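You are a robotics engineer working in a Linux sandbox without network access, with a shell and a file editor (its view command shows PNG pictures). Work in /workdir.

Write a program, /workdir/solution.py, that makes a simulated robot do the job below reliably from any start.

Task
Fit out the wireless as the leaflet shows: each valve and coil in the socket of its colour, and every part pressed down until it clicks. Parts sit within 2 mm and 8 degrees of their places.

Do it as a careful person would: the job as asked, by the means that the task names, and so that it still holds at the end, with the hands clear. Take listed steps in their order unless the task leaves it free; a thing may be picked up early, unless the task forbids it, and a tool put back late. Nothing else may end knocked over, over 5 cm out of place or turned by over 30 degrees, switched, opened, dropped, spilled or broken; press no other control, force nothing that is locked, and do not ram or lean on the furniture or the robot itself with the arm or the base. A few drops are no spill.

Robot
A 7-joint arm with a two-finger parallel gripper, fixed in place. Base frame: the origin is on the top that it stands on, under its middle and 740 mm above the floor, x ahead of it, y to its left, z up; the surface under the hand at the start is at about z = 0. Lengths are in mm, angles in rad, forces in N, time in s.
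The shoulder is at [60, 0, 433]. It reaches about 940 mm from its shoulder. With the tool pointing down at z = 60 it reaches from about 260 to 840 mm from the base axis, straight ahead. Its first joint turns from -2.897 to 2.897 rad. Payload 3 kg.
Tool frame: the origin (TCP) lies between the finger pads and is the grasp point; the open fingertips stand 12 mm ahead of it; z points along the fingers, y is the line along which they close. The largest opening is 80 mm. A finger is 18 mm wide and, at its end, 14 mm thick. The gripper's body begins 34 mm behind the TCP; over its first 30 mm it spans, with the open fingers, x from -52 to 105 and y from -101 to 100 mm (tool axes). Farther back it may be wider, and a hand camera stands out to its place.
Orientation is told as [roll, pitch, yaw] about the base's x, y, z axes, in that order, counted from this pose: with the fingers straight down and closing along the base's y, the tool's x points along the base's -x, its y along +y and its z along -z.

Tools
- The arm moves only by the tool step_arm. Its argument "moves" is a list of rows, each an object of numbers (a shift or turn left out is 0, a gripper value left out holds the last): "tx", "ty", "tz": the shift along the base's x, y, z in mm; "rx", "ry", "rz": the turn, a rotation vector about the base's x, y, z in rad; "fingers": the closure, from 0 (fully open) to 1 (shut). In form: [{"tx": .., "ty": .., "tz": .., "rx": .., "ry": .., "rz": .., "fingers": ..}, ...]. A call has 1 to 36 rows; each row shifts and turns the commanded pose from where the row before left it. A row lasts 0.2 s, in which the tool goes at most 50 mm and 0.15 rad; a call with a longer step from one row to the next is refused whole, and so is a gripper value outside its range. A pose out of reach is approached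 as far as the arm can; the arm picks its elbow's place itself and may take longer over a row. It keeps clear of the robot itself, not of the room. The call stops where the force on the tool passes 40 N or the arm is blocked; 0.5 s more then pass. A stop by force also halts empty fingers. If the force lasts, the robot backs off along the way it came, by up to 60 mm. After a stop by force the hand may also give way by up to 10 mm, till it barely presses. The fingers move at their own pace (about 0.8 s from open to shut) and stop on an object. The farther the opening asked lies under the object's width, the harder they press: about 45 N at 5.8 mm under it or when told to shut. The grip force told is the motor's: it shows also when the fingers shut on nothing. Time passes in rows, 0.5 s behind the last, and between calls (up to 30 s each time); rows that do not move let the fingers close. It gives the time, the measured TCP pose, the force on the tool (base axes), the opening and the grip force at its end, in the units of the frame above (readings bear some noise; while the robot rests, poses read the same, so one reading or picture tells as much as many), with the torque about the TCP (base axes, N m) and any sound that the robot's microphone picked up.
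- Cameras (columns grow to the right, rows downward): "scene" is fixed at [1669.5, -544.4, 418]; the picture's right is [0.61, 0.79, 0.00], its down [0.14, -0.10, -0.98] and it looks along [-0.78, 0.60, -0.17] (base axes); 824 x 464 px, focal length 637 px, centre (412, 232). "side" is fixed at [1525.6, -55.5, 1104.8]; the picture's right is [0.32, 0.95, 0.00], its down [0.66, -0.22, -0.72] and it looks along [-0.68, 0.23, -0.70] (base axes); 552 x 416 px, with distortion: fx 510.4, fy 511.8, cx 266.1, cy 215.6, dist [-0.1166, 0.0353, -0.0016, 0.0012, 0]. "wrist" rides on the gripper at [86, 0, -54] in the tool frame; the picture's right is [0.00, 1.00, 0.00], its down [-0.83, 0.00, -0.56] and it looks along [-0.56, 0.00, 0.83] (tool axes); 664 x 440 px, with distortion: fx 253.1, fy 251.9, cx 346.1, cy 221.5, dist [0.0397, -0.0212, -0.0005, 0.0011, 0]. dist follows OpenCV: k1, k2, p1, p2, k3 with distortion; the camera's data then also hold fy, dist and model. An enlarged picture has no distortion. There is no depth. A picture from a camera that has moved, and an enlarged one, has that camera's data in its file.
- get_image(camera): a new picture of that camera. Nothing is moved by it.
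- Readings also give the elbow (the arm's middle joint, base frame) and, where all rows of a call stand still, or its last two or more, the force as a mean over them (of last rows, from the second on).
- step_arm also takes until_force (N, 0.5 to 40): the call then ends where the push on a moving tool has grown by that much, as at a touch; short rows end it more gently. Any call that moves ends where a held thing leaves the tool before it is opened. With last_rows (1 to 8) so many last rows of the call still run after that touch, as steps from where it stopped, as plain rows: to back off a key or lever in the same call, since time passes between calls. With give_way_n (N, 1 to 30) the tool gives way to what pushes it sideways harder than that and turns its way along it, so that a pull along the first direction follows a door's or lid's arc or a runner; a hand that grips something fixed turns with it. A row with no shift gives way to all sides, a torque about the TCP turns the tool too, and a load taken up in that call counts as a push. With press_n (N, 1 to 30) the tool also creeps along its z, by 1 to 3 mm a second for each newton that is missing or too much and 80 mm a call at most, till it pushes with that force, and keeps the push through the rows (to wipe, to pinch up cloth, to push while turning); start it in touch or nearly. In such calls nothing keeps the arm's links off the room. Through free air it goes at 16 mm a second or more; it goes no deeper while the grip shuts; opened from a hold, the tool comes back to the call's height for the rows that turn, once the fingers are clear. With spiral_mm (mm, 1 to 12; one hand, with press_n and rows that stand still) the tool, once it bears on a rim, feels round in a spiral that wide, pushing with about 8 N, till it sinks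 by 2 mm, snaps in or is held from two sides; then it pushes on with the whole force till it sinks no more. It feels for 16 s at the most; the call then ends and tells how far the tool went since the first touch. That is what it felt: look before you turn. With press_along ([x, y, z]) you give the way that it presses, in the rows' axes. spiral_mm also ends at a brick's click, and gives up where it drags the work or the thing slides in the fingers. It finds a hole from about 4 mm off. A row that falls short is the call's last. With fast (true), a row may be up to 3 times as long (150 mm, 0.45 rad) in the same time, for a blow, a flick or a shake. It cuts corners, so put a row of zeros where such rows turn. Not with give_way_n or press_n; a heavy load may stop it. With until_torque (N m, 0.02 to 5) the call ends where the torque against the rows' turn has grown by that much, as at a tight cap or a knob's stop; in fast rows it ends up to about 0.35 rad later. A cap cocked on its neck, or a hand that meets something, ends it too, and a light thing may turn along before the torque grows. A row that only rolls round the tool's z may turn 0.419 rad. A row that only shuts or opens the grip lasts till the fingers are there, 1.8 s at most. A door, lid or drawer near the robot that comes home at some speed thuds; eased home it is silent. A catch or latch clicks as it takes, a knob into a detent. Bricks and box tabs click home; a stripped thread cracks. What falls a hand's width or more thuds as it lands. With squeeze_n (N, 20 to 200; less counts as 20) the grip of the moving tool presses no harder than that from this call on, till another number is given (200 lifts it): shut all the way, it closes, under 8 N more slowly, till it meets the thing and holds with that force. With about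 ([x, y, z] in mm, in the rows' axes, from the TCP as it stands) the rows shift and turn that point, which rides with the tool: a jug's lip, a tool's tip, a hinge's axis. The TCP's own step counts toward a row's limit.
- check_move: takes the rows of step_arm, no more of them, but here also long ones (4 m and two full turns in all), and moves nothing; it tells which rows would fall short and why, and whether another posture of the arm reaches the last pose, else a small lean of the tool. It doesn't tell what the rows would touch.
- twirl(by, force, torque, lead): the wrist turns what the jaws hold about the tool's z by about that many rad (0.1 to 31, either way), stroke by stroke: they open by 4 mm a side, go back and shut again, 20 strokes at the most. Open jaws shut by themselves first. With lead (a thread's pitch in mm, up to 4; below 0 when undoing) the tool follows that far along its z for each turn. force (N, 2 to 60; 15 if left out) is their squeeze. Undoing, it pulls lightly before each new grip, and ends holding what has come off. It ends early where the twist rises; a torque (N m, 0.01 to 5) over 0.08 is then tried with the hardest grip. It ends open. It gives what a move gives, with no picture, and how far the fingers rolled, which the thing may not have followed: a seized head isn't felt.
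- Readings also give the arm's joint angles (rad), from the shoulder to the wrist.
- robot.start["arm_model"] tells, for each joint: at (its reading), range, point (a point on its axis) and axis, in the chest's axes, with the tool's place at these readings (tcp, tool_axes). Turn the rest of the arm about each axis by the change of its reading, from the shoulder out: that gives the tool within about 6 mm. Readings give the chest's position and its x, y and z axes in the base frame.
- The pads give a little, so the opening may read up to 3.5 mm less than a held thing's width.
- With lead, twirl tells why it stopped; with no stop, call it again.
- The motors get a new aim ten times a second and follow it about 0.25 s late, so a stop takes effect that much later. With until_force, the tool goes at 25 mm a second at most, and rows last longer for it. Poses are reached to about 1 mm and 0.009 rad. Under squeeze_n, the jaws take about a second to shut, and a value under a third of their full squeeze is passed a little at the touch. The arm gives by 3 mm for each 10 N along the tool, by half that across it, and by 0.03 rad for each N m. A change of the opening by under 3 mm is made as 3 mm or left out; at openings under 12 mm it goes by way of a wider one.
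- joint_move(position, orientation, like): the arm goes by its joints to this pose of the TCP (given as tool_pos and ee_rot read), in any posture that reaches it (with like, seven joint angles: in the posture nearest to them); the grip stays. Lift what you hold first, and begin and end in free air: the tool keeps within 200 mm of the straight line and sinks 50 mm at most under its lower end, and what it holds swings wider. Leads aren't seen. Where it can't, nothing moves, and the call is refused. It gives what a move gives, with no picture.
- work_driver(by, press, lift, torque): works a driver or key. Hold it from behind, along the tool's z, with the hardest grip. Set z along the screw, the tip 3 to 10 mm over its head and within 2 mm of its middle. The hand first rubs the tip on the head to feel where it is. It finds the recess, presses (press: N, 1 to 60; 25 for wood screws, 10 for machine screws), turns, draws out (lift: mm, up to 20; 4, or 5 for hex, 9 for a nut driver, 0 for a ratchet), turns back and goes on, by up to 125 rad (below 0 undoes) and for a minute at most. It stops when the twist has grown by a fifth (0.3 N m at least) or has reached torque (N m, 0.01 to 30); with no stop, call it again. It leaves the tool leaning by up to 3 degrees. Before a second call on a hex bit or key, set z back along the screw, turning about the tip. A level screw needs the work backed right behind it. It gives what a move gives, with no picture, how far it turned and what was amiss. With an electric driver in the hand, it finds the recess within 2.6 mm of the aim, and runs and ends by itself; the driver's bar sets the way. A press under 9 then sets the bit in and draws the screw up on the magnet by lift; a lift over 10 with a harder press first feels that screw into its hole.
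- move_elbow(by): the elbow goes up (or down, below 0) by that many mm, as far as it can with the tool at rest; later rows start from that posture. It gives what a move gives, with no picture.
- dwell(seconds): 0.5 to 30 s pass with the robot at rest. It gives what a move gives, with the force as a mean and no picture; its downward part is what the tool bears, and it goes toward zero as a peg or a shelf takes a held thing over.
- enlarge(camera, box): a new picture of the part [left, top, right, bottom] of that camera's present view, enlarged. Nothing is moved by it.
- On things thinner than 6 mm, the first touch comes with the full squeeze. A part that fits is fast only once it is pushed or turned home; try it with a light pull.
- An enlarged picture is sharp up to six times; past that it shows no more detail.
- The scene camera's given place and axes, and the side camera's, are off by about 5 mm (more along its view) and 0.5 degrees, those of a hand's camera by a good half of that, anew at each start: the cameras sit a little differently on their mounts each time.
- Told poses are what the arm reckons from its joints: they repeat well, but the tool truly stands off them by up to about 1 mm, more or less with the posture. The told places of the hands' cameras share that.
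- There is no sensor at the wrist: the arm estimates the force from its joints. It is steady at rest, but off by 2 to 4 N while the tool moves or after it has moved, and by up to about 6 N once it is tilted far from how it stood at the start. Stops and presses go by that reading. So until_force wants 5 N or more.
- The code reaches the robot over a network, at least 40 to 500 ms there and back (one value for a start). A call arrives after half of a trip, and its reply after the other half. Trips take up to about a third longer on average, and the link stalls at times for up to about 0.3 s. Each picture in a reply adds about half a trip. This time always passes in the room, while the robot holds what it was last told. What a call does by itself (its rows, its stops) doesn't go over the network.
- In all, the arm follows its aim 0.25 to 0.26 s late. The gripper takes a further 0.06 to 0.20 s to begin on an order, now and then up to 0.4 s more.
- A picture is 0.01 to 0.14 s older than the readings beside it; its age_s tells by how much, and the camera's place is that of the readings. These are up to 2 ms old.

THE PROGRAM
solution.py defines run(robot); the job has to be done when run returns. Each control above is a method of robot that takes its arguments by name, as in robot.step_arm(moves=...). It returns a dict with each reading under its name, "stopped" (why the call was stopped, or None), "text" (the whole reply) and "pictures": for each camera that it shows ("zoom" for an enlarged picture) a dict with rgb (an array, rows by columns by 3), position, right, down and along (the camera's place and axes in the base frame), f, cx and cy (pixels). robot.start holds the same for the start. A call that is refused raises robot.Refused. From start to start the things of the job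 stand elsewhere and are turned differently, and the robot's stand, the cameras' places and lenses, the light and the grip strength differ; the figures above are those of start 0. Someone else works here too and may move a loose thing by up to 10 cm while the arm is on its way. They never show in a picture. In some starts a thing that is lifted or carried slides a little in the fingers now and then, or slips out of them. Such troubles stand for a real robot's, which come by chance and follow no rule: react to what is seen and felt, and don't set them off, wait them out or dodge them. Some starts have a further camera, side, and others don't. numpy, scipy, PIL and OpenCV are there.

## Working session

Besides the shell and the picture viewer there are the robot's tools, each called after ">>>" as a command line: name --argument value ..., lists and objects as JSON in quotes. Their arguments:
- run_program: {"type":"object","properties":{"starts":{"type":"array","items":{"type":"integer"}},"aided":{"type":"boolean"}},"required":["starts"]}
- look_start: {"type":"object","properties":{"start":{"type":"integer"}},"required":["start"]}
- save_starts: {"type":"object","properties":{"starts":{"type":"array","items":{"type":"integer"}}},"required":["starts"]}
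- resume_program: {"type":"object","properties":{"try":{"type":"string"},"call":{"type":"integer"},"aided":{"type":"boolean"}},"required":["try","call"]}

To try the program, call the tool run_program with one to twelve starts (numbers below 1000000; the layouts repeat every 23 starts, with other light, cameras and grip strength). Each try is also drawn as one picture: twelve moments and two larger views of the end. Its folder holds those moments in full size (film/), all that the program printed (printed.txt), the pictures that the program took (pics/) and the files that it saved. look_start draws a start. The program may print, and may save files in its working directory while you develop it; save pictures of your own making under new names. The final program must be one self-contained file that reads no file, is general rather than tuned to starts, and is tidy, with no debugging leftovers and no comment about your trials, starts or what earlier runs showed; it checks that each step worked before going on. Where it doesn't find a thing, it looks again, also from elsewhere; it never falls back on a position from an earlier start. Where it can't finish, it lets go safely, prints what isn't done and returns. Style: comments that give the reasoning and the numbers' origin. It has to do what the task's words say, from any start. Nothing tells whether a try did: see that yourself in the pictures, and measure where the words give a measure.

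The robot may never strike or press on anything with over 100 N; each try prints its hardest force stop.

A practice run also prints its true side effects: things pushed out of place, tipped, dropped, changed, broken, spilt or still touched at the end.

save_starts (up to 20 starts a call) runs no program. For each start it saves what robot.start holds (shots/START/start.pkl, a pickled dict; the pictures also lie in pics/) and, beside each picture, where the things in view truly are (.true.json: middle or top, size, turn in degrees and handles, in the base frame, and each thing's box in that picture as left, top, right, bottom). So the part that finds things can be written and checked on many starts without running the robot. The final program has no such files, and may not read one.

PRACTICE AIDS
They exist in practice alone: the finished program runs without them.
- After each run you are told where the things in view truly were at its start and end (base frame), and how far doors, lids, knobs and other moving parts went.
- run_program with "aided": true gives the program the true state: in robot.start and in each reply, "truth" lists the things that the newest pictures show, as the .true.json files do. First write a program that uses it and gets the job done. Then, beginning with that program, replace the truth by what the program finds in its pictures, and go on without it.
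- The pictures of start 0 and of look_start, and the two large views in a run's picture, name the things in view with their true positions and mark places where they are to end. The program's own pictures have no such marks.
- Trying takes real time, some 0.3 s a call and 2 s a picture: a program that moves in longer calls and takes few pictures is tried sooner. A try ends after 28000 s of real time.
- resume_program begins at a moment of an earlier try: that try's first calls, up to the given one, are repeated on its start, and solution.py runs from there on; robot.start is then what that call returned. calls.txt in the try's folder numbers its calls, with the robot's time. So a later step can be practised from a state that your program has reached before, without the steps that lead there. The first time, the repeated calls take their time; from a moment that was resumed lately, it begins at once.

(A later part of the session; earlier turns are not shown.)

```bash
cd /workdir && cat src/a_head.py src/b_arm.py src/c_shapes.py
```

```text
"""Fit out the wireless as its leaflet shows.

The program finds the case and the loose parts with the wrist camera, fits a
model of each part to the pictures, and plans every pick and set-down against
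a model of the hand, the arm and the table.  Lengths are in mm, angles in rad.
Poses are 4x4 matrices, in the base frame unless their name says otherwise.
Choices are ranked by costs without a unit: about 1 is a slight drawback, about
6 is as bad as having to take a part twice, and infinity means impossible.
"""
import contextlib
import functools
import itertools

import cv2
import numpy as np
from scipy import ndimage
from scipy.optimize import least_squares
from scipy.spatial.transform import Rotation, Slerp

DEG = np.pi / 180
UP = np.array([0.0, 0.0, 1.0])


# --------------------------------------------------------------------------
# Rigid motions
# --------------------------------------------------------------------------

def turn(axis, angle):
    """Rotation matrices about axis 0, 1 or 2; angle may be an array."""
    angle = np.asarray(angle, float)
    i, j = (axis + 1) % 3, (axis + 2) % 3
    R = np.zeros(angle.shape + (3, 3))
    R[..., axis, axis] = 1
    R[..., i, i] = R[..., j, j] = np.cos(angle)
    R[..., j, i] = np.sin(angle)
    R[..., i, j] = -np.sin(angle)
    return R


def pose(R=np.eye(3), p=(0, 0, 0)):
    R, p = np.asarray(R, float), np.asarray(p, float)
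    T = np.zeros(np.broadcast_shapes(R.shape[:-2], p.shape[:-1]) + (4, 4))
    T[..., :3, :3], T[..., :3, 3], T[..., 3, 3] = R, p, 1
    return T


def inv(T):
    R = np.swapaxes(T[..., :3, :3], -1, -2)
    return pose(R, -np.einsum('...ij,...j->...i', R, T[..., :3, 3]))


def carry(T, points):
    """The points (n, 3) or the point (3,) moved by each of the poses T."""
    points = np.asarray(points, float)
    if points.ndim == 1:
        return T[..., :3, :3] @ points + T[..., :3, 3]
    return points @ np.swapaxes(T[..., :3, :3], -1, -2) + T[..., None, :3, 3]


def shifted(T, by):
    return pose(T[..., :3, :3], T[..., :3, 3] + by)


def small_motion(x):
    """The pose for a shift x[:3] and a rotation vector x[3:6]."""
    return pose(Rotation.from_rotvec(x[..., 3:6]).as_matrix(), x[..., :3])


def difference(A, B):
    """Shift and rotation vector that take pose A to pose B."""
    return B[:3, 3] - A[:3, 3], Rotation.from_matrix(B[:3, :3] @ A[:3, :3].T).as_rotvec()


def unit(v):
    return v / np.maximum(np.linalg.norm(v, axis=-1, keepdims=True), 1e-9)


def frame_along(z):
    """Rotations whose z axis is z and whose y axis is level."""
    z = unit(np.asarray(z, float))
    return turn(2, np.arctan2(z[..., 1], z[..., 0])) @ turn(1, np.arccos(np.clip(z[..., 2], -1, 1)))


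def grid(*axes):
    """All combinations of the values given, one column for each axis."""
    return np.stack(np.meshgrid(*axes, indexing='ij'), -1).reshape(-1, len(axes)).astype(float)


def spaced(low, high, step):
    """From low to high inclusive, at most step apart."""
    return np.linspace(low, high, int(np.ceil(abs(high - low) / step)) + 1)


# --------------------------------------------------------------------------
# The arm: links (at zero readings) and ranges as robot.start["arm_model"] gives them
# --------------------------------------------------------------------------

SHOULDER = np.array([60.0, 0.0, 433.0])
UPPER_ARM = np.array([82.5, 0.0, 316.0])
FOREARM = np.array([-82.5, 0.0, 384.0])
WRIST_TO_TCP = np.array([-88.0, 0.0, 207.0])
JOINT_LOW = np.array([-2.862, -1.727, -2.862, 0.105, -2.862, -0.575, -3.647])
JOINT_HIGH = np.array([2.862, 1.727, 2.862, 3.036, 2.862, 3.124, 2.076])
FINGERS_DOWN = np.diag([-1.0, 1.0, -1.0])


def links(q):
    """Poses of the upper arm, the elbow, the forearm, the wrist and the tool."""
    q = np.moveaxis(np.asarray(q, float), -1, 0)
    R3 = turn(2, q[0]) @ turn(1, q[1]) @ turn(2, q[2])
    R4 = R3 @ turn(1, q[3])
    R5 = R4 @ turn(2, q[4])
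    R6 = R5 @ turn(1, q[5])
    elbow = SHOULDER + R3 @ UPPER_ARM
    wrist = elbow + R4 @ FOREARM
    return (pose(R3, SHOULDER), pose(R4, elbow), pose(R5, wrist), pose(R6, wrist),
            pose(R6 @ turn(2, q[6]), wrist + R6 @ WRIST_TO_TCP))


def postures(T, step=0.06):
    """Joint angles that reach the tool poses T (n, 4, 4), and the index of each one's pose.

    The last joint is stepped through its range; the other six then follow in
    closed form, since the first three axes meet and so do the fifth and sixth.
    """
    which, q7 = grid(np.arange(len(T)), np.arange(JOINT_LOW[6] + 0.1, JOINT_HIGH[6] - 0.1, step)).T
    which = which.astype(int)
    R6 = T[which, :3, :3] @ turn(2, -q7)
    v = np.einsum('nji,nj->ni', R6, SHOULDER - T[which, :3, 3]) + WRIST_TO_TCP
    a, b = np.linalg.norm(UPPER_ARM), np.linalg.norm(FOREARM)
    bend = np.arctan2(UPPER_ARM[0], UPPER_ARM[2]) - np.arctan2(FOREARM[0], FOREARM[2])
    found = []
    with np.errstate(invalid='ignore', divide='ignore'):
        q4 = bend + np.arccos(((v ** 2).sum(1) - a * a - b * b) / (2 * a * b))
        m = -FOREARM - turn(1, -q4) @ UPPER_ARM
        for wrist_side in (1, -1):
            q6 = -np.arctan2(v[:, 0], v[:, 2]) + wrist_side * np.arccos(m[:, 2] / np.hypot(v[:, 0], v[:, 2]))
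            w = np.einsum('nij,nj->ni', turn(1, q6), v)
            q5 = np.arctan2(0, m[:, 0]) - np.arctan2(w[:, 1], w[:, 0])
            R3 = R6 @ turn(1, -q6) @ turn(2, -q5) @ turn(1, -q4)
            for s in (1, -1):
                q = np.stack([np.arctan2(s * R3[:, 1, 2], s * R3[:, 0, 2]), s * np.arccos(R3[:, 2, 2]),
                              np.arctan2(s * R3[:, 2, 1], -s * R3[:, 2, 0]), q4, q5, q6, q7], 1)
                q = (q - JOINT_LOW) % (2 * np.pi) + JOINT_LOW
                good = (q < JOINT_HIGH).all(1)
                found.append((q[good], which[good]))
    return np.concatenate([f[0] for f in found]), np.concatenate([f[1] for f in found])


def jacobian(q):
    """Tool speed (m and rad) for each joint's speed, for postures (n, 7)."""
    upper, elbow, fore, wrist, tool = links(q)
    axes = np.stack([np.broadcast_to(UP, (len(q), 3)), turn(2, q[:, 0])[:, :, 1], upper[:, :3, 2], elbow[:, :3, 1],
                     fore[:, :3, 2], wrist[:, :3, 1], tool[:, :3, 2]], 1)
    points = np.stack([T[:, :3, 3] for T in (upper, upper, upper, elbow, fore, wrist, tool)], 1)
    return np.swapaxes(np.concatenate([np.cross(axes, points[:, -1:] - points) / 1000, axes], 2), 1, 2)


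def follow(q, T, rounds=12):
    """The postures that the arm comes to from q (n, 7) by short straight moves to T; NaN where it can't."""
    lost = np.isnan(q).any(1)
    q = np.nan_to_num(q)
    low, high = np.minimum(JOINT_LOW, q - 0.01), np.maximum(JOINT_HIGH, q + 0.01)
    for _ in range(rounds):
        now = links(q)[-1]
        error = np.concatenate([(T[..., :3, 3] - now[:, :3, 3]) / 1000, Rotation.from_matrix(
            T[..., :3, :3] @ np.swapaxes(now[:, :3, :3], 1, 2)).as_rotvec()], 1)
        J = jacobian(q)
        step = np.swapaxes(J, 1, 2) @ np.linalg.solve(J @ np.swapaxes(J, 1, 2) + 1e-4 * np.eye(6), error[..., None])
        q += step[..., 0] / np.maximum(1, np.abs(step).max(1) / 0.2)
    q[lost | (np.abs(error).max(1) > 1e-3) | ((q < low) | (q > high)).any(1)] = np.nan
    return q


def trace(q, path):
    """The postures on the way from q through the tool poses of the path; None if the arm can't follow smoothly."""
    found = [q[None]]
    for T in path:
        found.append(follow(found[-1], T, 5))
        if not np.abs(found[-1] - found[-2]).max() < 0.35:
            return None
    return np.concatenate(found[1:])


def awkwardness(q):
    """A cost for postures near a joint's end, or with the elbow swung out."""
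    room = np.minimum(q - JOINT_LOW, JOINT_HIGH - q)
    cramped = (np.maximum(0, 0.45 - room) ** 2).sum(1) * 25
    upper = turn(2, q[:, 0]) @ turn(1, q[:, 1]) @ turn(2, q[:, 2])
    out = upper @ UPPER_ARM
    reach = unit(out + upper @ turn(1, q[:, 3]) @ FOREARM.T)
    out = unit(out - reach * (out * reach).sum(1, keepdims=True))
    swing = np.arccos(np.clip((out * unit(UP - reach * reach[:, 2:])).sum(1), -1, 1))
    return cramped + swing ** 2 + 0.1 * q[:, 2] ** 2 + np.where(room.min(1) < 0.1, np.inf, 0)


def clumsiness(q):
    """A cost for postures near a singularity, where straight moves go wrong."""
    agility = np.linalg.svd(jacobian(q) * np.array([1, 1, 1, 0.3, 0.3, 0.3])[:, None], compute_uv=False)[:, -1]
    return np.where(agility < 0.025, np.inf, 40 * np.maximum(0, 0.08 - agility))

# --------------------------------------------------------------------------
# Shapes.  All sizes were read off enlarged, calibrated wrist pictures.
# --------------------------------------------------------------------------

def box_distance(points, low, high):
    x, y, z = [np.abs(points[..., k] - (low[k] + high[k]) / 2) - (high[k] - low[k]) / 2 for k in range(3)]
    return np.sqrt(x.clip(0) ** 2 + y.clip(0) ** 2 + z.clip(0) ** 2) + np.minimum(np.maximum(np.maximum(x, y), z), 0)


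def post_distance(points, x, y, radius, top):
    side, above = np.hypot(points[..., 0] - x, points[..., 1] - y) - radius, points[..., 2] - top
    return np.hypot(np.maximum(side, 0), np.maximum(above, 0)) + np.minimum(np.maximum(side, above), 0)


def box_faces(low, high, step):
    """Points on a box's faces, with their normals."""
    points, normals = [], []
    for axis, (sign, end) in itertools.product(range(3), ((-1, low), (1, high))):
        face = grid(*[[end[k]] if k == axis else spaced(low[k], high[k], step) for k in range(3)])
        points.append(face)
        normals.append(np.tile(sign * np.eye(3)[axis], (len(face), 1)))
    return np.concatenate(points), np.concatenate(normals)


def box_points(low, high, step):
    return np.unique(box_faces(low, high, step)[0], axis=0)


def ring(radius, z, count):
    a = np.arange(count) * 2 * np.pi / count
    return np.stack([radius * np.cos(a), radius * np.sin(a), np.full(count, float(z))], 1)


PIN_LENGTH, PIN_RADIUS, HOLE_RADIUS = 11.0, 2.0, 2.15
PIN_PROFILE = [(-11, 0, 'pin'), (-11, 1, 'pin'), (-9, 2, 'pin'), (0, 2, 'pin')]
FOUR_PINS, TWO_PINS, NO_PINS = ring(8, 0, 4), ring(9.5, 0, 2), np.zeros((0, 3))
# The base hides the pins from the camera until the fingers are tilted by 25 degrees.
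PINS_IN_VIEW = ((25, 35, 50, 70), (1.5, 0, 0, 2))
ANY_TILT = ((-80, -20, 10, 50, 80), (4, 1, 0, 0, 3))


class Shape:
    """A turned body with pins and bars; z runs up its axis from the face that it seats on.

    profile lists (z, radius, colour of the stretch that follows), from the axis at the
    bottom round to the axis at the top.  key is its most telling colour and the height of that.
    grips lists the heights where the pads may take it.  seating gives the tilts of the fingers from its
    axis (degrees) at which it may be seated, with a cost for each.  lies is how far the axis is from
    upright when the part lies on the table; squat tells that it falls back upright from a tilt of 45 degrees.
    """

    least_outline = 120       # fewer points of outline than this prove little: any clutter fits them

    def __init__(self, profile, key=None, pins=NO_PINS, bars=(), grips=(), seating=PINS_IN_VIEW, lies=90, squat=False):
        self.profile, self.key, self.pins, self.bars = profile, key, pins, bars
        self.grips, self.seating, self.lies, self.squat = grips, seating, lies * DEG, squat
        self.z, self.r = np.array([p[:2] for p in profile], float).T
        self.top = max([self.z.max()] + [high[2] for _, high in bars])
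        self.bottom = -PIN_LENGTH if len(pins) else 0.0
        self.middle = np.array([0, 0, (self.top + self.bottom) / 2])
        self.pieces = [(self, np.zeros(3))]
        self.hides_spin = len(pins) > 0 and not bars      # only the pins tell how it is turned
        self.points, self.normals, self.colours = self.surface(4.0)
        tips = [pins + [0, 0, z] for z in (-PIN_LENGTH, -PIN_LENGTH / 2)]
        self.hull = np.concatenate([self.surface(7.0)[0]] + tips + ([wire_points(7.0)] if bars else []))
        self.reach = np.linalg.norm(self.hull - self.middle, axis=1).max()
        # Distances from the turned body, tabulated over (z, radius) in cells of 0.25 mm.
        solid = np.zeros((640, 240), np.uint8)
        outline = np.stack([self.r, self.z + 32], 1)
        cv2.fillPoly(solid, [np.round(outline * 4).astype(np.int32)], 1)
        self.table = (ndimage.distance_transform_edt(1 - solid) - ndimage.distance_transform_edt(solid)
                      + np.where(solid, 1.0, 0.0)) / 4

    def surface(self, step):
        """Points about step apart on the body and the bars, with normals and colour names."""
        points, normals, colours = [], [], []
        for (z0, r0, colour), (z1, r1, _) in zip(self.profile, self.profile[1:]):
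            length = np.hypot(z1 - z0, r1 - r0)
            rows = max(1, round(length / step))
            for t in (np.arange(rows) + 0.5) / rows if step < 5 else np.arange(rows) / rows:
                r = r0 + t * (r1 - r0)
                count = max(1, round(2 * np.pi * r / step * (min(1, length / step) if step < 5 else 1)))
                points.append(ring(r, z0 + t * (z1 - z0), count))
                normals.append(ring((z1 - z0) / length, (r0 - r1) / length, count))
                colours += [colour] * count
        for low, high in self.bars:
            inset = 2 * (step < 5)
            p, n = box_faces(np.add(low, inset), np.subtract(high, inset), step)
            points.append(p + inset * n)
            normals.append(n)
            colours += ['beech'] * len(p)
        return np.concatenate(points), np.concatenate(normals), np.array(colours)

    def distance(self, points, pins=True, wires=True):
        """Signed distance from points, given in the shape's frame."""
        z, r = (points[..., 2] + 32) * 4, np.hypot(points[..., 0], points[..., 1]) * 4
        i, j = np.clip(z, 0, 639), np.minimum(r, 239)
        d = self.table[(i + 0.5).astype(int), (j + 0.5).astype(int)]
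        beyond = np.hypot(z - i, r - j) / 4
        d = np.where(beyond > 0, np.hypot(d, beyond), d)
        for pin in self.pins if pins else ():
            along = points[..., 2] - np.clip(points[..., 2], PIN_RADIUS - PIN_LENGTH, 0)
            d = np.minimum(d, np.sqrt((points[..., 0] - pin[0]) ** 2 + (points[..., 1] - pin[1]) ** 2 + along ** 2)
                           - PIN_RADIUS)
        for low, high in self.bars:
            d = np.minimum(d, box_distance(points, low, high))
        if self.bars and wires:
            half = WIRES[0] / np.sqrt(2) + 1
            d = np.minimum(d, box_distance((points - [0, 0, CROSS]) @ turn(1, 45 * DEG),
                                           (-half, -1, -half), (half, 1, half)))
        return d

    def width(self, height):
        """How wide the shape is between pads that are centred at this height."""
        radii = np.interp(height + np.array([-7, 0, 7]), self.z, self.r)
        return 2 * max([radii.max()] + [high[1] for _, high in self.bars])


# The aerial's bars cross at this height; three square turns of wire have these half diagonals.
CROSS, WIRES = 88.0, (40.0, 33.0, 26.0)


def wire_points(step):
    t = spaced(0, 1, step / (WIRES[0] * np.sqrt(2)))
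    return np.concatenate([np.stack([sx * WIRES[0] * t, 0 * t, CROSS + sz * WIRES[0] * (1 - t)], 1)
                           for sx in (-1, 1) for sz in (-1, 1)])


def valve(colour, radius, top):
    return Shape([(0, 0, 'brown'), (0, 16, 'brown'), (20, 16, 'brown'), (20, 15, colour), (32, radius, colour),
                  (top - 25, radius, colour), (top - 15, 11.8, 'black'), (top - 5, 11.5, 'black'),
                  (top - 1, 7, 'black'), (top, 0, None)], (colour, top / 2 + 3), FOUR_PINS,
                 grips=[10] + list(spaced(36, top - 27, 4)))


def coil(colour, top):
    return Shape([(0, 0, 'brown'), (0, 16, 'brown'), (20, 16, 'brown'), (20, 19, 'brown'), (24, 19, 'brown'),
                  (24, 18, colour), (top - 4, 18, 'brown'), (top - 4, 19, 'brown'), (top, 19, 'brown'), (top, 0, None)],
                 (colour, top / 2 + 10), TWO_PINS, grips=[10] + list(spaced(34, top - 14, 4)) + [top - 3])


SHAPES = {
    'grey valve': valve('grey', 16, 68),
    'gold valve': valve('gold', 19, 82),
    'red valve': valve('red', 19, 82),
    'green coil': coil('green', 58),
    'blue coil': coil('blue', 70),
    'can': Shape([(0, 0, 'dark'), (0, 23, 'metal'), (0, 25.5, 'metal'), (90, 25.5, 'metal'), (93, 23.5, 'metal'),
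                  (93, 0, None)], ('metal', 46), grips=spaced(40, 80, 8), seating=ANY_TILT),
    # The aerial lies on its base and its mast's tip, the knob on the rims of its skirt and its top.
    'aerial': Shape([(0, 0, 'brown'), (0, 16, 'brown'), (20, 16, 'brown'), (20, 0, None)], ('brown', 10), TWO_PINS,
                    bars=[((-3.8, -3.8, 20), (3.8, 3.8, 135)), ((-45, -3, CROSS - 4), (45, 3, CROSS + 4))],
                    grips=(10, 33, 37, 112, 124), seating=((-90, -20, 0, 30, 90), (5, 1, 0, 0, 3)), lies=96),
    'knob': Shape([(0, 0, 'brown'), (0, 13, 'cream'), (0, 27, 'cream'), (4, 27, 'cream'), (4, 13.3, 'brown'),
                   (23.5, 13.7, 'brown'), (27, 11, 'brown'), (27, 0, None)], ('brown', 14), grips=(2, 14, 17, 20),
                  seating=((-40, -10, 10, 50, 80), (6, 2, 0, 0, 3)), lies=123, squat=True),
}

# The leaflet's steps 2 to 7; the parts of one step may go in either order.
STEPS = (('grey valve',), ('can',), ('gold valve', 'red valve'), ('aerial',), ('green coil', 'blue coil'), ('knob',))

# The work board's frame: origin on the table under the board's middle, x along the rack,
# y from the rack to the case.  The case's frame has the same axes, under the case's middle.
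BOARD_TOP, RACK_TOP, PANEL_TOP, SOCKET_TOP, SPINDLE_TOP = 10.0, 24.0, 68.0, 80.0, 82.0
CASE_ON_BOARD = pose(p=(0, 65, 0))
CASE_BOX = ((-140, -80, BOARD_TOP), (140, 80, PANEL_TOP))
NAME_PLATE = ((-52, -80.5, 28), (52, -79, 50))
TABLE_BOX = ((-600, -425, -30), (600, 372, 0))
BOARD_BOX = ((-310, -165, 0), (310, 165, BOARD_TOP))
RACK_BOXES = (((-190, -127.5, 0), (190, -82.5, RACK_TOP)), ((220, -42.5, 0), (270, 2.5, RACK_TOP)))
RACK_HOLES = [(x, -105) for x in (-160, -80, 0, 80, 160)] + [(245, -20)]
LEAFLET_BOX = ((160, 168, 0), (580, 362, 266))
LEAFLET_LEAN = 20 * DEG
# Each socket's place on the case, its radius and its colour.
SOCKETS = {'grey valve': (-98, 38, 22, 'grey'), 'gold valve': (-28, 38, 20, 'gold'), 'red valve': (38, 38, 20, 'red'),
           'aerial': (105, 38, 20, 'cream'), 'green coil': (-98, -40, 20, 'green'), 'blue coil': (-28, -40, 20, 'blue')}
SPINDLE = (70, -40)
SEATS = {name: (x, y, SOCKET_TOP) for name, (x, y, _, _) in SOCKETS.items()}
SEATS.update({'can': (-98, 38, PANEL_TOP), 'knob': SPINDLE + (PANEL_TOP,)})
# The robot's stand in the base frame, and its foot, its column and the pole behind it (x, y, radius, top).
STAND_BOX = ((-195, -142, 68), (150, 214, 101))
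ROBOT_POSTS = ((0, 30, 135, 70), (50, 0, 110, 520), (-140, 165, 55, 2000))


class Landmarks:
    """Shapes at fixed places, which are fitted to a picture as one."""

    least_outline = 40

    def __init__(self, pieces):
        self.pieces = [(shape, np.array(place, float)) for shape, place in pieces]


def hole(radius):
    return Shape([(0, radius + 1, 'top'), (0, radius, 'dark'), (0, 0, None)])


def stud(radius, height, bevel):
    return Shape([(-height, 0, 'foot'), (-height, radius, 'side'), (-bevel, radius, 'bevel'),
                  (0, radius - bevel, 'top'), (0, 0, None)])


PIN_HOLE = hole(HOLE_RADIUS)
CASE_MARKS = Landmarks([(stud(radius, SOCKET_TOP - PANEL_TOP, 1), (x, y, SOCKET_TOP))
                        for x, y, radius, _ in SOCKETS.values()]
                       + [(PIN_HOLE, pin + SEATS[name]) for name in SOCKETS for pin in SHAPES[name].pins]
                       + [(stud(3, SPINDLE_TOP - PANEL_TOP, 0.5), SPINDLE + (SPINDLE_TOP,))])
RACK_MARKS = Landmarks([(hole(12), (x, y - CASE_ON_BOARD[1, 3], RACK_TOP)) for x, y in RACK_HOLES])


def hole_distance(points):
    """Distance of points in the board's frame from the nearest of the rack's holes, below 0 inside one."""
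    return np.sqrt(np.min([(points[..., 0] - x) ** 2 + (points[..., 1] - y) ** 2 for x, y in RACK_HOLES], 0)) - 12


@functools.cache
def one_finger():
    """Points on a shut finger in the tool frame: the pad, the slanting shank and the root."""
    tip = box_points((-9, 0, -6), (9, 14, 12), 4.7)
    tip[:, 2] -= np.where((tip[:, 2] > 11) & (np.abs(tip[:, 0]) > 8), 2.5, 0)
    shank = box_points((-10, 8, -22), (10, 15, -6), 6)
    shank[:, 1] += (-6 - shank[:, 2]) * 0.65
    return np.concatenate([tip, shank, box_points((-10.5, 12, -34), (10.5, 26, -22), 7)])


def finger_points(opening):
    one = one_finger() + [0, opening / 2, 0]
    return np.concatenate([one, one * [1, -1, 1]])


def hand_points(step):
    """Points on the gripper's body, the camera on its stalk, the block opposite and the flange."""
    body = box_points((-1, -102, -102), (1, 102, -34), np.minimum(step, 11) * 1.0)
    body = np.concatenate([body[np.abs(body[:, 0]) > 0.5], grid((-0.5, 0, 0.5), spaced(-102, 102, step), [-34]),
                           grid((-0.5, 0, 0.5), (-102, 102), spaced(-102, -34, step))])
    body[:, 0] *= np.interp(-body[:, 2], (34, 42, 80), (18, 22, 31))
    camera = box_points((-13, -13, -13), (13, 13, 13), step) @ turn(1, -34 * DEG).T + [92.5, 0, -64]
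    stalk = box_points((0, -5, -5), (56, 5, 5), step) @ turn(1, -22 * DEG).T + [30, 0, -93]
    flange = [ring(45, z, int(290 / step)) for z in spaced(-155, -106, 2 * step)]
    return np.concatenate([body, camera, stalk, box_points((-52, -17, -84), (-30, 17, -44), step),
                           box_points((-38, -90, -142), (38, -44, -106), 2 * step),
                           box_points((-12, 44, -127), (12, 103, -102), 2 * step)] + flange)


HAND_FINE, HAND_COARSE = hand_points(8), hand_points(24)

# Balls that cover the arm: (index into links(), centre in that link's frame, radius).
ARM_BALLS = ([(3, (-88, 0, z), 52) for z in (40, 0, -35)] + [(3, (-40, 0, 0), 55), (3, (0, -12, 0), 58)]
             + [(2, (0, 72, 0), 60), (2, (0, 70, -60), 52), (2, (0, 55, -125), 50), (2, (0, 20, -190), 66),
                (2, (0, 0, -260), 66), (1, (-50, -20, 70), 75), (1, (0, 40, 0), 72), (1, (0, -40, 0), 72)])


class World:
    """What stands where: the case on its board, and the parts.  All that is under the level counts as solid."""

    def __init__(self, case, parts=(), level=0.0):
        self.case, self.board, self.parts, self.level = case, case @ inv(CASE_ON_BOARD), dict(parts), level

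    def without(self, *names):
        return World(self.case, {n: T for n, T in self.parts.items() if n not in names})

    def with_part(self, name, T):
        return World(self.case, {**self.parts, name: T})

    def seat(self, name):
        return self.case @ pose(p=SEATS[name])

    def edge_distances(self, points):
        """How far the points lie outside the table's edge, and outside the board's."""
        x, y, _ = carry(inv(self.board), points).T
        return [np.max([low[0] - x, x - high[0], low[1] - y, y - high[1]], 0) for low, high in (TABLE_BOX, BOARD_BOX)]

    def precarious(self, name):
        """Whether a touch could roll the part over the board's edge, which gives it the speed to leave the table."""
        shape, T = SHAPES[name], self.parts[name]
        board = self.edge_distances(carry(T, shape.middle) + np.outer((0, -35, 35), np.cross(UP, T[:3, 2])))[1]
        return abs(T[2, 2]) < 0.25 and not shape.bars and board[0] < 3 and board.max() > 0

    def solids(self):
        """Each thing as (its frame, a box round it in that frame, its distance function)."""
        def box(corners):
            return corners, lambda p: box_distance(p, *corners)

        def post(x, y, r, top):
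            return ((x - r, y - r, 0), (x + r, y + r, top)), lambda p: post_distance(p, x, y, r, top)

        def rack(corners):
            return corners, lambda p: np.maximum(box_distance(p, *corners), -hole_distance(p))

        def leaflet(p):
            front = (LEAFLET_BOX[0][1] - p[:, 1]) * np.cos(LEAFLET_LEAN) + p[:, 2] * np.sin(LEAFLET_LEAN)
            return np.maximum(box_distance(p, *LEAFLET_BOX), front)

        on_case = [box(CASE_BOX), post(*SPINDLE, 3, SPINDLE_TOP)] + [post(*s[:3], SOCKET_TOP) for s in SOCKETS.values()]
        solids = ([(self.board,) + solid for solid in [rack(c) for c in RACK_BOXES] + [(LEAFLET_BOX, leaflet)]]
                  + [(self.case,) + solid for solid in on_case]
                  + [(np.eye(4),) + solid for solid in [box(STAND_BOX)] + [post(*p) for p in ROBOT_POSTS]]
                  + [(T, (SHAPES[n].hull.min(0) - 1, SHAPES[n].hull.max(0) + 1), SHAPES[n].distance)
                     for n, T in self.parts.items()] + [(self.board,) + box(BOARD_BOX)])
        corners = [carry(T, grid(*np.transpose(bounds))) for T, bounds, _ in solids]
        return [(inv(T), c.min(0), c.max(0), measure) for (T, _, measure), c in zip(solids, corners)]

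    def distance(self, points, floor=True, within=40.0):
        """Distance of points (..., 3) from the nearest thing; exact only up to `within`."""
        flat = points.reshape(-1, 3)
        x, y, z = np.ascontiguousarray(flat.T, np.float32)
        d = np.minimum(z - self.level, within) if floor else np.full(len(z), within, np.float32)
        span = np.array([(c.min(initial=np.inf) - within, c.max(initial=-np.inf) + within) for c in (x, y, z)])
        for to_local, low, high, measure in self.solids if floor else self.solids[:-1]:
            if (low < span[:, 1]).all() and (high > span[:, 0]).all():
                low, high = (low - within).tolist(), (high + within).tolist()
                near = np.flatnonzero((z < high[2]) & (x > low[0]) & (x < high[0]) & (y > low[1]) & (y < high[1]))
                d[near] = np.minimum(d[near], measure(carry(to_local, flat[near])))
        return d.reshape(points.shape[:-1])

    def gap(self, T, points, **options):
        """The least distance of the points from anything, for each of the poses T."""
        return self.distance(carry(T, points), **options).min(-1)

    def arm_gap(self, q, held=NO_PINS):
        """The least distance of the arm from anything, and of the hand from the arm, for postures (n, 7)."""
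        frames = links(q)
        centres = np.stack([carry(frames[k], c) for k, c, _ in ARM_BALLS], 1)
        radii = np.array([r for _, _, r in ARM_BALLS])
        gap = (self.distance(centres, within=120.0) - radii).min(1)
        hand = carry(frames[-1], np.concatenate([HAND_COARSE[HAND_COARSE[:, 2] > -103][::2], held]))
        own = np.linalg.norm(hand[:, :, None] - centres[:, None, 7:10], axis=-1) - radii[7:10]
        return np.minimum(gap, own.min((1, 2)) + 10)
```

```bash
cd /workdir && cat src/d_motion.py
```

```text
# --------------------------------------------------------------------------
# Moving
# --------------------------------------------------------------------------

class Setback(Exception):
    """A step didn't work; the job goes on from a fresh look."""


class Dropped(Setback):
    """The part has left the fingers."""


FULL_OPENING, MOST_ROWS = 80.0, 36      # the limits of the gripper and of a call
ARM_MARGIN = 12.0       # twice the 6 mm to which the arm's model is good
LEAST_ARM_GAP = 4.0     # where there is no other way; the balls that stand for the arm are on the large side
FREE_AIR = 24.0         # long moves begin and end at least this far from everything
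WIDE_BERTH = 60.0       # the same for joint moves, whose path is not known exactly
CARRY_STEP = 14.0       # 70 mm/s: should a round part slip out, it is too slow to roll off the table
HAND_CORNERS = grid((-50, 105), (-100, 100), (-150, 0))


def crowding(world, q, margin=ARM_MARGIN):
    """A cost for postures in which the arm is nearer to something than the margin."""
    gap = world.arm_gap(q)
    return np.where(gap > LEAST_ARM_GAP, 1.5 * np.maximum(margin - gap, 0), np.inf)


def as_row(shift, twist):
    return dict(zip(('tx', 'ty', 'tz', 'rx', 'ry', 'rz'), np.r_[shift, twist].tolist()))


def round_the_column(a, b, t, bulge=0.0):
    """Points at the shares t (n, 1) of the way from a to b, which bends round the robot's own column."""
    points, arc = a + t * (b - a), np.sin(np.pi * t)
    out = points[:, :2] - SHOULDER[:2]
    radius = np.linalg.norm(out, axis=1, keepdims=True)
    # At 380 mm from the shoulder the hand is clear of the column however it is turned.
    least = np.minimum(380, radius[0] + t * (radius[-1] - radius[0]) + 0.25 * np.linalg.norm(b - a) * arc)
    points[:, :2] = SHOULDER[:2] + unit(out) * (np.maximum(radius, least) + bulge * arc)
    return points


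def reach(world, tools, near=None, margin=ARM_MARGIN):
    """For each tool pose, the cost of the handiest free posture (infinite if there is none), and that posture."""
    costs, best = np.full(len(tools), np.inf), np.zeros((len(tools), 7))
    q, which = postures(tools, 0.12)
    cost = awkwardness(q) + (0 if near is None else 0.25 * np.linalg.norm(q - near, axis=1))
    order = np.lexsort((cost, which))
    order = order[cost[order] < 8]
    rank = np.arange(len(order)) - np.searchsorted(which[order], which[order])
    # Checking for room is slow, so only a few of each pose's postures are checked, the handiest first.
    for k in (0, 2, 5, 9, 14):
        some = order[(rank == k) & (cost[order] < costs[which[order]] - 0.3)]
        if len(some):
            total = cost[some] + clumsiness(q[some]) + crowding(world, q[some], margin)
            better = total < costs[which[some]]
            costs[which[some[better]]], best[which[some[better]]] = total[better], q[some[better]]
    return costs, best


class Arm:
    """The robot's calls, with the commanded pose and what the hand holds kept track of."""

    def __init__(self, robot):
        self.robot = robot
        self.clicked = False
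        self.held = None          # the name of the part in the fingers
        self.in_hand = None       # its pose in the tool frame
        self.grip_width = None
        self.note(robot.start)
        self.aim = self.tool
        self.lag = np.zeros(6)    # by how much the commanded pose has lately led the measured one

    def note(self, reply):
        self.reply = reply
        self.tool = pose(Rotation.from_euler('xyz', reply['ee_rot']).as_matrix() @ FINGERS_DOWN, reply['tool_pos'])
        self.q = np.array(reply['joint angles'], float)
        self.force = np.array(reply['wrist_force'], float)
        self.opening = reply['gripper_width']
        self.listen(reply)

    def listen(self, reply):
        self.clicked |= any(sound in str(reply.get('heard')) for sound in ('snap', 'click'))

    def check_hold(self):
        """The fingers are told to shut, so they close further as soon as the part slides or goes."""
        if self.held and (self.opening < self.grip_width - 2 or self.reply['grip_force'] < 8):
            self.fingers(0)
            self.grip_width = self.opening
            if self.opening < 2.5:        # the thinnest thing held, the aerial's mast, is three times that
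                name, self.held = self.held, None
                raise Dropped(f'the {name} left the fingers')

    def line(self, T, step=30.0, pressing=False, **options):
        """Go straight to T at step mm a row; tell whether the call was stopped on the way."""
        shift, twist = difference(self.aim, T)
        count = int(np.clip(np.ceil(max(np.linalg.norm(shift) / step, np.linalg.norm(twist) / 0.03)), 1, MOST_ROWS))
        start = self.aim
        self.note(self.robot.step_arm(moves=[as_row(shift / count, twist / count)] * count, **options))
        stopped = bool(self.reply['stopped'])
        self.aim = T
        if stopped:
            # A touch leaves the commanded pose on the line, as far along as the tool got.
            part = (self.tool[:3, 3] - start[:3, 3]) @ shift / max(shift @ shift, 1e-9)
            self.aim = pose(Rotation.from_rotvec(np.clip(part, 0, 1) * twist).as_matrix() @ start[:3, :3],
                            start[:3, 3] + part * shift)
        if np.linalg.norm(self.aim[:3, 3] - self.tool[:3, 3]) > 4 and np.linalg.norm(self.force) < 6 and not pressing:
            self.aim, stopped = self.tool, True      # the rows fell short
        self.check_hold()
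        return stopped

    def steer(self, T, **options):
        """Like line, but allowing for the joints' friction, which leaves the tool up to 1 mm off its aim."""
        stopped = self.line(pose(Rotation.from_rotvec(self.lag[3:]).as_matrix() @ T[:3, :3], T[:3, 3] + self.lag[:3]),
                            **options)
        if not stopped:
            self.lag += 0.6 * (np.concatenate(difference(self.tool, self.aim)) - self.lag)
        return stopped

    def fingers(self, opening, **options):
        self.note(self.robot.step_arm(moves=[{'fingers': float(np.clip(1 - opening / FULL_OPENING, 0, 1))}], **options))

    def moving_points(self, body=HAND_COARSE):
        """The hand with what it holds, in the tool frame."""
        load = [carry(self.in_hand, SHAPES[self.held].hull)] if self.held else []
        return np.concatenate([body, finger_points(self.opening)[::3]] + load)

    @property
    def load(self):
        """A few points on what is held, in the tool frame."""
        return carry(self.in_hand, SHAPES[self.held].hull[::8]) if self.held else NO_PINS

    def in_rows(self, path):
        """The path of tool poses, cut evenly into steps that are fit to be rows."""
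        def steps(points):
            return np.linalg.norm(np.diff(carry(path, points), axis=0), axis=-1).max(-1, initial=0)

        # 32 mm and 0.12 rad stay safely under a row's limits of 50 mm and 0.15 rad.
        turns = Rotation.from_matrix(path[:, :3, :3])
        effort = np.max([steps(HAND_CORNERS) / 32, (turns[1:] * turns[:-1].inv()).magnitude() / 0.12,
                         steps(self.load.mean(0, keepdims=True) if self.held else NO_PINS) / CARRY_STEP], 0)
        done = np.r_[0, np.cumsum(effort + 1e-6)]
        at = spaced(0, done[-1], 1)
        return pose(Slerp(done, turns)(at).as_matrix(), np.stack([np.interp(at, done, x) for x in path[:, :3, 3].T], 1))

    def course(self, world, goal, inner=None):
        """Rows that lead clear of everything to the tool pose of the posture goal, or None.

        The way is as low as things allow, so that what is carried has not far to fall.  In straight moves the
        arm picks its posture itself; that has to be about as good as the goal, or as what the goal leads to
        at the pose inner.
        """
        points, ends = self.moving_points(), np.stack([self.aim, links(goal)[-1]])
        middle = pose(p=self.load.mean(0) if self.held else np.zeros(3))
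        (a, b), twist = (ends @ middle)[:, :3, 3], difference(*ends)[1]
        t = np.linspace(0, 1, int((np.linalg.norm(b - a) + 200 * np.abs(goal - self.q).max()) / 25) + 3)[:, None]
        lifts = np.arange(0, 330, 12.0)

        def margins(gaps, most):
            """The ends may be nearer to things than is kept on the way."""
            away = np.arange(len(gaps))
            return np.minimum(most, np.minimum(gaps[0] + away, gaps[-1] + away[::-1])) - 2

        def handiness(q):
            q = q[None] if inner is None else follow(q[None], inner)
            return np.inf if np.isnan(q).any() else (awkwardness(q) + clumsiness(q) + crowding(world, q))[0]

        # The tool turns the shortest way, or else as it would if all joints went evenly.
        turnings = (Rotation.from_rotvec(t * twist).as_matrix() @ ends[0, :3, :3],
                    links(self.q + t * (goal - self.q))[-1][:, :3, :3])
        for (bulge, extra), R in itertools.product(((0, 0), (0, 70), (90, 30), (90, 150)), turnings):
            path = pose(R, round_the_column(a, b, t, bulge)) @ inv(middle)
            path[0] = self.aim
            gaps = world.gap(path, points)
            margin = margins(gaps, 20)
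            low = gaps < margin
            free = world.gap(shifted(path[low, None], lifts[:, None] * UP), points) > margin[low, None]
            if not free[:, -1].all():
                continue
            lift = extra * np.sqrt(np.sin(np.pi * t[:, 0]).clip(0))
            lift[low] = np.maximum(lift[low], lifts[len(lifts) - free[:, ::-1].argmin(1)])
            for _ in range(len(t) ** 2):        # like a string drawn taut over the obstacles
                lift[1:-1] = np.maximum(lift[1:-1], (lift[:-2] + lift[2:]) / 2)
            rows = self.in_rows(shifted(path, lift[:, None] * UP))
            q = trace(self.q, rows)
            if q is None or not handiness(q[-1]) < max(handiness(goal), 1) + 1:
                continue
            gaps, arm_gaps = world.gap(rows, points), world.arm_gap(q, self.load)
            if ((gaps > margins(gaps, 12) - 1) & (arm_gaps > margins(arm_gaps, 20))).all():
                return rows
        return None

    def arrive(self, T):
        """Make sure that a long move has ended at T."""
        shift, twist = np.linalg.norm(difference(T, self.tool), axis=1)
        dev_note('  arrive', shift, 100 * twist)  #DEV
        # Poses are reached to about 1 mm and 0.009 rad; more than that is an error that has crept into the tracking.
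        self.aim, self.lag = T if shift < 1.5 and twist < 0.012 else self.tool, np.zeros(6)
        self.check_hold()
        if shift > 6:
            raise Setback(f'a move was stopped ({self.reply["stopped"]})')

    def glide(self, rows):
        for first in range(0, len(rows) - 1, MOST_ROWS):
            some = rows[first:first + MOST_ROWS + 1]
            self.note(self.robot.step_arm(moves=[as_row(*difference(A, B)) for A, B in zip(some, some[1:])]))
            self.arrive(some[-1])

    def route(self, world, goal):
        """Postures for joint moves that lead to the goal well clear of everything, or None.

        The joints go evenly from here to there, corrected so that the tool keeps to an arch over the table.
        """
        points = self.moving_points()

        def gaps(q):
            return np.minimum(world.gap(links(q)[-1], points), world.arm_gap(q, self.load))

        def arch(a, b, lift):
            t = np.linspace(0, 1, int(np.abs(b - a).max() / 0.7) + 2 + (lift > 0) * 2)[:, None]
            q = a + t * (b - a)
            want = round_the_column(*links(np.stack([a, b]))[-1][:, :3, 3], t)
            want += lift * np.sqrt(np.sin(np.pi * t).clip(0)) * UP
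            for _ in range(15):
                room = np.sqrt(np.clip(np.minimum(q - JOINT_LOW, JOINT_HIGH - q), 0, 0.5))
                J = jacobian(q)[:, :3] * room[:, None]
                error = (want - links(q)[-1][:, :3, 3])[..., None] / 1000
                move = np.swapaxes(J, 1, 2) @ np.linalg.solve(J @ np.swapaxes(J, 1, 2) + 2e-3 * np.eye(3), error)
                q[1:-1] = np.clip(q + (move[..., 0] * room).clip(-0.15, 0.15), JOINT_LOW + 0.1, JOINT_HIGH - 0.1)[1:-1]
            return q

        def clear(path):
            fine = np.concatenate([np.linspace(a, b, int(np.abs(b - a).max() / 0.05) + 3)[:-1]
                                   for a, b in zip(path, path[1:])] + [path[-1:]])
            gap = gaps(fine)
            return (gap > min(35, gap[0] - 1, gap[-1] - 1)).all() and np.abs(np.diff(path, axis=0)).max() < 1.1

        for lift in (0, 50, 110, 180, 260):
            path = arch(self.q, goal, lift)
            if clear(path):
                return path
        draw = np.random.default_rng(0)
        for _ in range(60):
            via = np.clip((self.q + goal) / 2 + draw.normal(0, 0.6, 7), JOINT_LOW + 0.2, JOINT_HIGH - 0.2)
            if gaps(via[None])[0] > 35:
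                path = np.concatenate([arch(self.q, via, 40), arch(via, goal, 40)[1:]])
                if clear(path):
                    return path
        return None

    def swing(self, world, goal):
        """Change over to the posture goal by joint moves, out in the open."""
        path = self.route(world, goal)
        if path is None:
            raise Setback('no free way for the arm')
        for q in path[1:]:
            T = links(q)[-1]
            try:
                self.note(self.robot.joint_move(
                    position=T[:3, 3].tolist(), like=q.tolist(),
                    orientation=Rotation.from_matrix(T[:3, :3] @ FINGERS_DOWN).as_euler('xyz').tolist()))
            except self.robot.Refused as refusal:
                dev_note('refused', self.q, q, self.tool[:3, 3], T[:3, 3], T[:3, 2], path=path)  #DEV
                raise Setback(f'a move was refused ({refusal})') from None
            self.arrive(T)

    def escape(self, world, T, start, margins=((12, 12, 12), (12, 12, 4), (7, 4, 4))):
        """Tool poses that lead from T, in the posture start, out into the open; and the posture there.

        This is a best-first search over small shifts and turns, since the way out from between the
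        robot's own column and the case may be a winding one.  The margins are tried in turn.
        """
        points = self.moving_points()
        shifts = 22 * unit(grid(*[(-1, 0, 1)] * 3))
        turns = np.concatenate([turn(axis, (-0.13, 0.13)) for axis in range(3)])
        seen, queue, least = set(), [], None
        ways, tools, q = [[T]], T[None], start[None]
        for _ in range(120):
            # The room for the hand and for the arm in mm, and for the joints in hundredths of a rad.
            gaps = np.stack([world.gap(tools, points, within=WIDE_BERTH), world.arm_gap(q, self.load),
                             100 * np.minimum(q - JOINT_LOW, JOINT_HIGH - q).min(1)], 1)
            least = np.minimum(gaps[0] - 1, margins[0]) if least is None else least
            lack = (np.maximum((WIDE_BERTH, 30, 15) - gaps, 0).sum(1) + 10 * np.maximum(clumsiness(q).clip(0, 4) - 1, 0)
                    + 0.3 * np.maximum(340 - np.linalg.norm((tools[:, :3, 3] - SHOULDER)[:, :2], axis=1), 0))
            for k in np.flatnonzero((gaps > least).all(1)):
                queue.append((lack[k] + 2 * len(ways[k]) - 0.05 * tools[k, 2, 3], lack[k], ways[k] + [tools[k]], q[k]))
            queue.sort(key=lambda entry: entry[0])
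            for _, wanting, way, posture in queue:
                if wanting < 1:
                    return np.array(way), posture
            steps = []
            while queue and len(steps) < 100:
                _, _, way, posture = queue.pop(0)
                for step in [*shifted(way[-1], shifts), *pose(turns @ way[-1][:3, :3], way[-1][:3, 3])]:
                    cell = tuple(np.r_[step[:3, 3] / 16, step[:3, :3].ravel() / 0.1].round())
                    if cell not in seen:
                        seen.add(cell)
                        steps.append((way, step, posture))
            if not steps:
                break
            ways, tools, q = zip(*steps)
            before, q = q, follow(np.array(q), np.array(tools), 5)
            able = np.flatnonzero(np.abs(q - before).max(1) < 0.25)
            ways, tools, q = [ways[k] for k in able], np.array(tools)[able], q[able]
        if margins[1:]:
            return self.escape(world, T, start, margins[1:])
        raise Setback('no way out into the open')

    def travel(self, world, goal, inner=None):
        """Go through free air to the tool pose of the posture goal, by straight moves if they will do."""
        rows = self.course(world, goal, inner)
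        if rows is None:
            dev_note('  escape', self.held, self.q, goal, goal=goal, inner=inner, level=world.level)  #DEV
            self.glide(self.in_rows(self.escape(world, self.aim, self.q)[0]))
            rows = self.course(world, goal, inner)
        if rows is None:
            dev_note('  swing', self.held, self.q, goal, goal=goal, inner=inner, level=world.level)  #DEV
            way, posture = self.escape(world, links(goal)[-1], goal)
            self.swing(world, posture)
            rows = self.in_rows(np.concatenate([[self.aim], way[-2::-1]]))
            if trace(self.q, rows) is None:
                raise Setback('the arm came to an unfit posture')
        self.glide(rows)

    def way_out(self, world, T, q):
        """The nearest pose in free air that a straight move from T leads to, and the posture there."""
        points, options = self.moving_points(), []
        lengths = np.arange(0, 250, 8.0)
        outward = unit((T[:3, 3] - SHOULDER) * [1, 1, 0])
        for k, way in enumerate((UP, unit(2 * UP - T[:3, 2]), unit(UP - T[:3, 2]), -T[:3, 2], unit(2 * UP + outward))):
            path = shifted(T, lengths[:, None] * way)
            there = follow(np.tile(q, (len(path), 1)), path)
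            count = np.r_[np.isnan(there).any(1), True].argmax()
            if count:
                gap = np.minimum(world.gap(path[:count], points), world.arm_gap(there[:count]) + 8)
                # Beside the robot's own column there may be no more room however high the hand goes.
                end = np.argmax(gap > min(FREE_AIR, gap.max() - 1))
                squeeze = np.maximum(min(gap[0], 4) - gap[:end + 1].min(), 0)
                options.append((squeeze + 0.5 * k + 0.3 * max(FREE_AIR - gap[end], 0), path[end], there[end]))
        if not options:
            raise Setback('no straight way out')
        return min(options, key=lambda option: option[0])[1:]

    def come(self, world, T, inner, q):
        """Go to the pose T among things, through free air first and then feeling its way.

        From there the arm has to get on to the pose inner, which the posture q suits.
        """
        outside, posture = self.way_out(world, T, follow(q[None], T)[0])
        self.travel(world, posture, inner)
        dev_note('  outside', T[:3, 3] - outside[:3, 3], self.force)  #DEV
        if np.linalg.norm(outside[:3, 3] - T[:3, 3]) > 1 and self.line(T, until_force=10):
            dev_note('  MET', self.held, T[:3, 3] - outside[:3, 3], self.tool[:3, 3] - outside[:3, 3], self.force, self.reply['stopped'], world.gap(self.tool, self.moving_points(HAND_FINE)), world.arm_gap(self.q[None]), self.q, tool=self.tool)  #DEV
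            self.line(outside)
            dev_note('  back', self.force)  #DEV
            raise Setback('the hand met something on its way in')

    def rise(self, world):
        """Get out into free air."""
        outside = self.way_out(world, self.aim, self.q)[0]
        if np.linalg.norm(outside[:3, 3] - self.aim[:3, 3]) > 1:
            self.line(outside, step=10 if self.held else 20)
```

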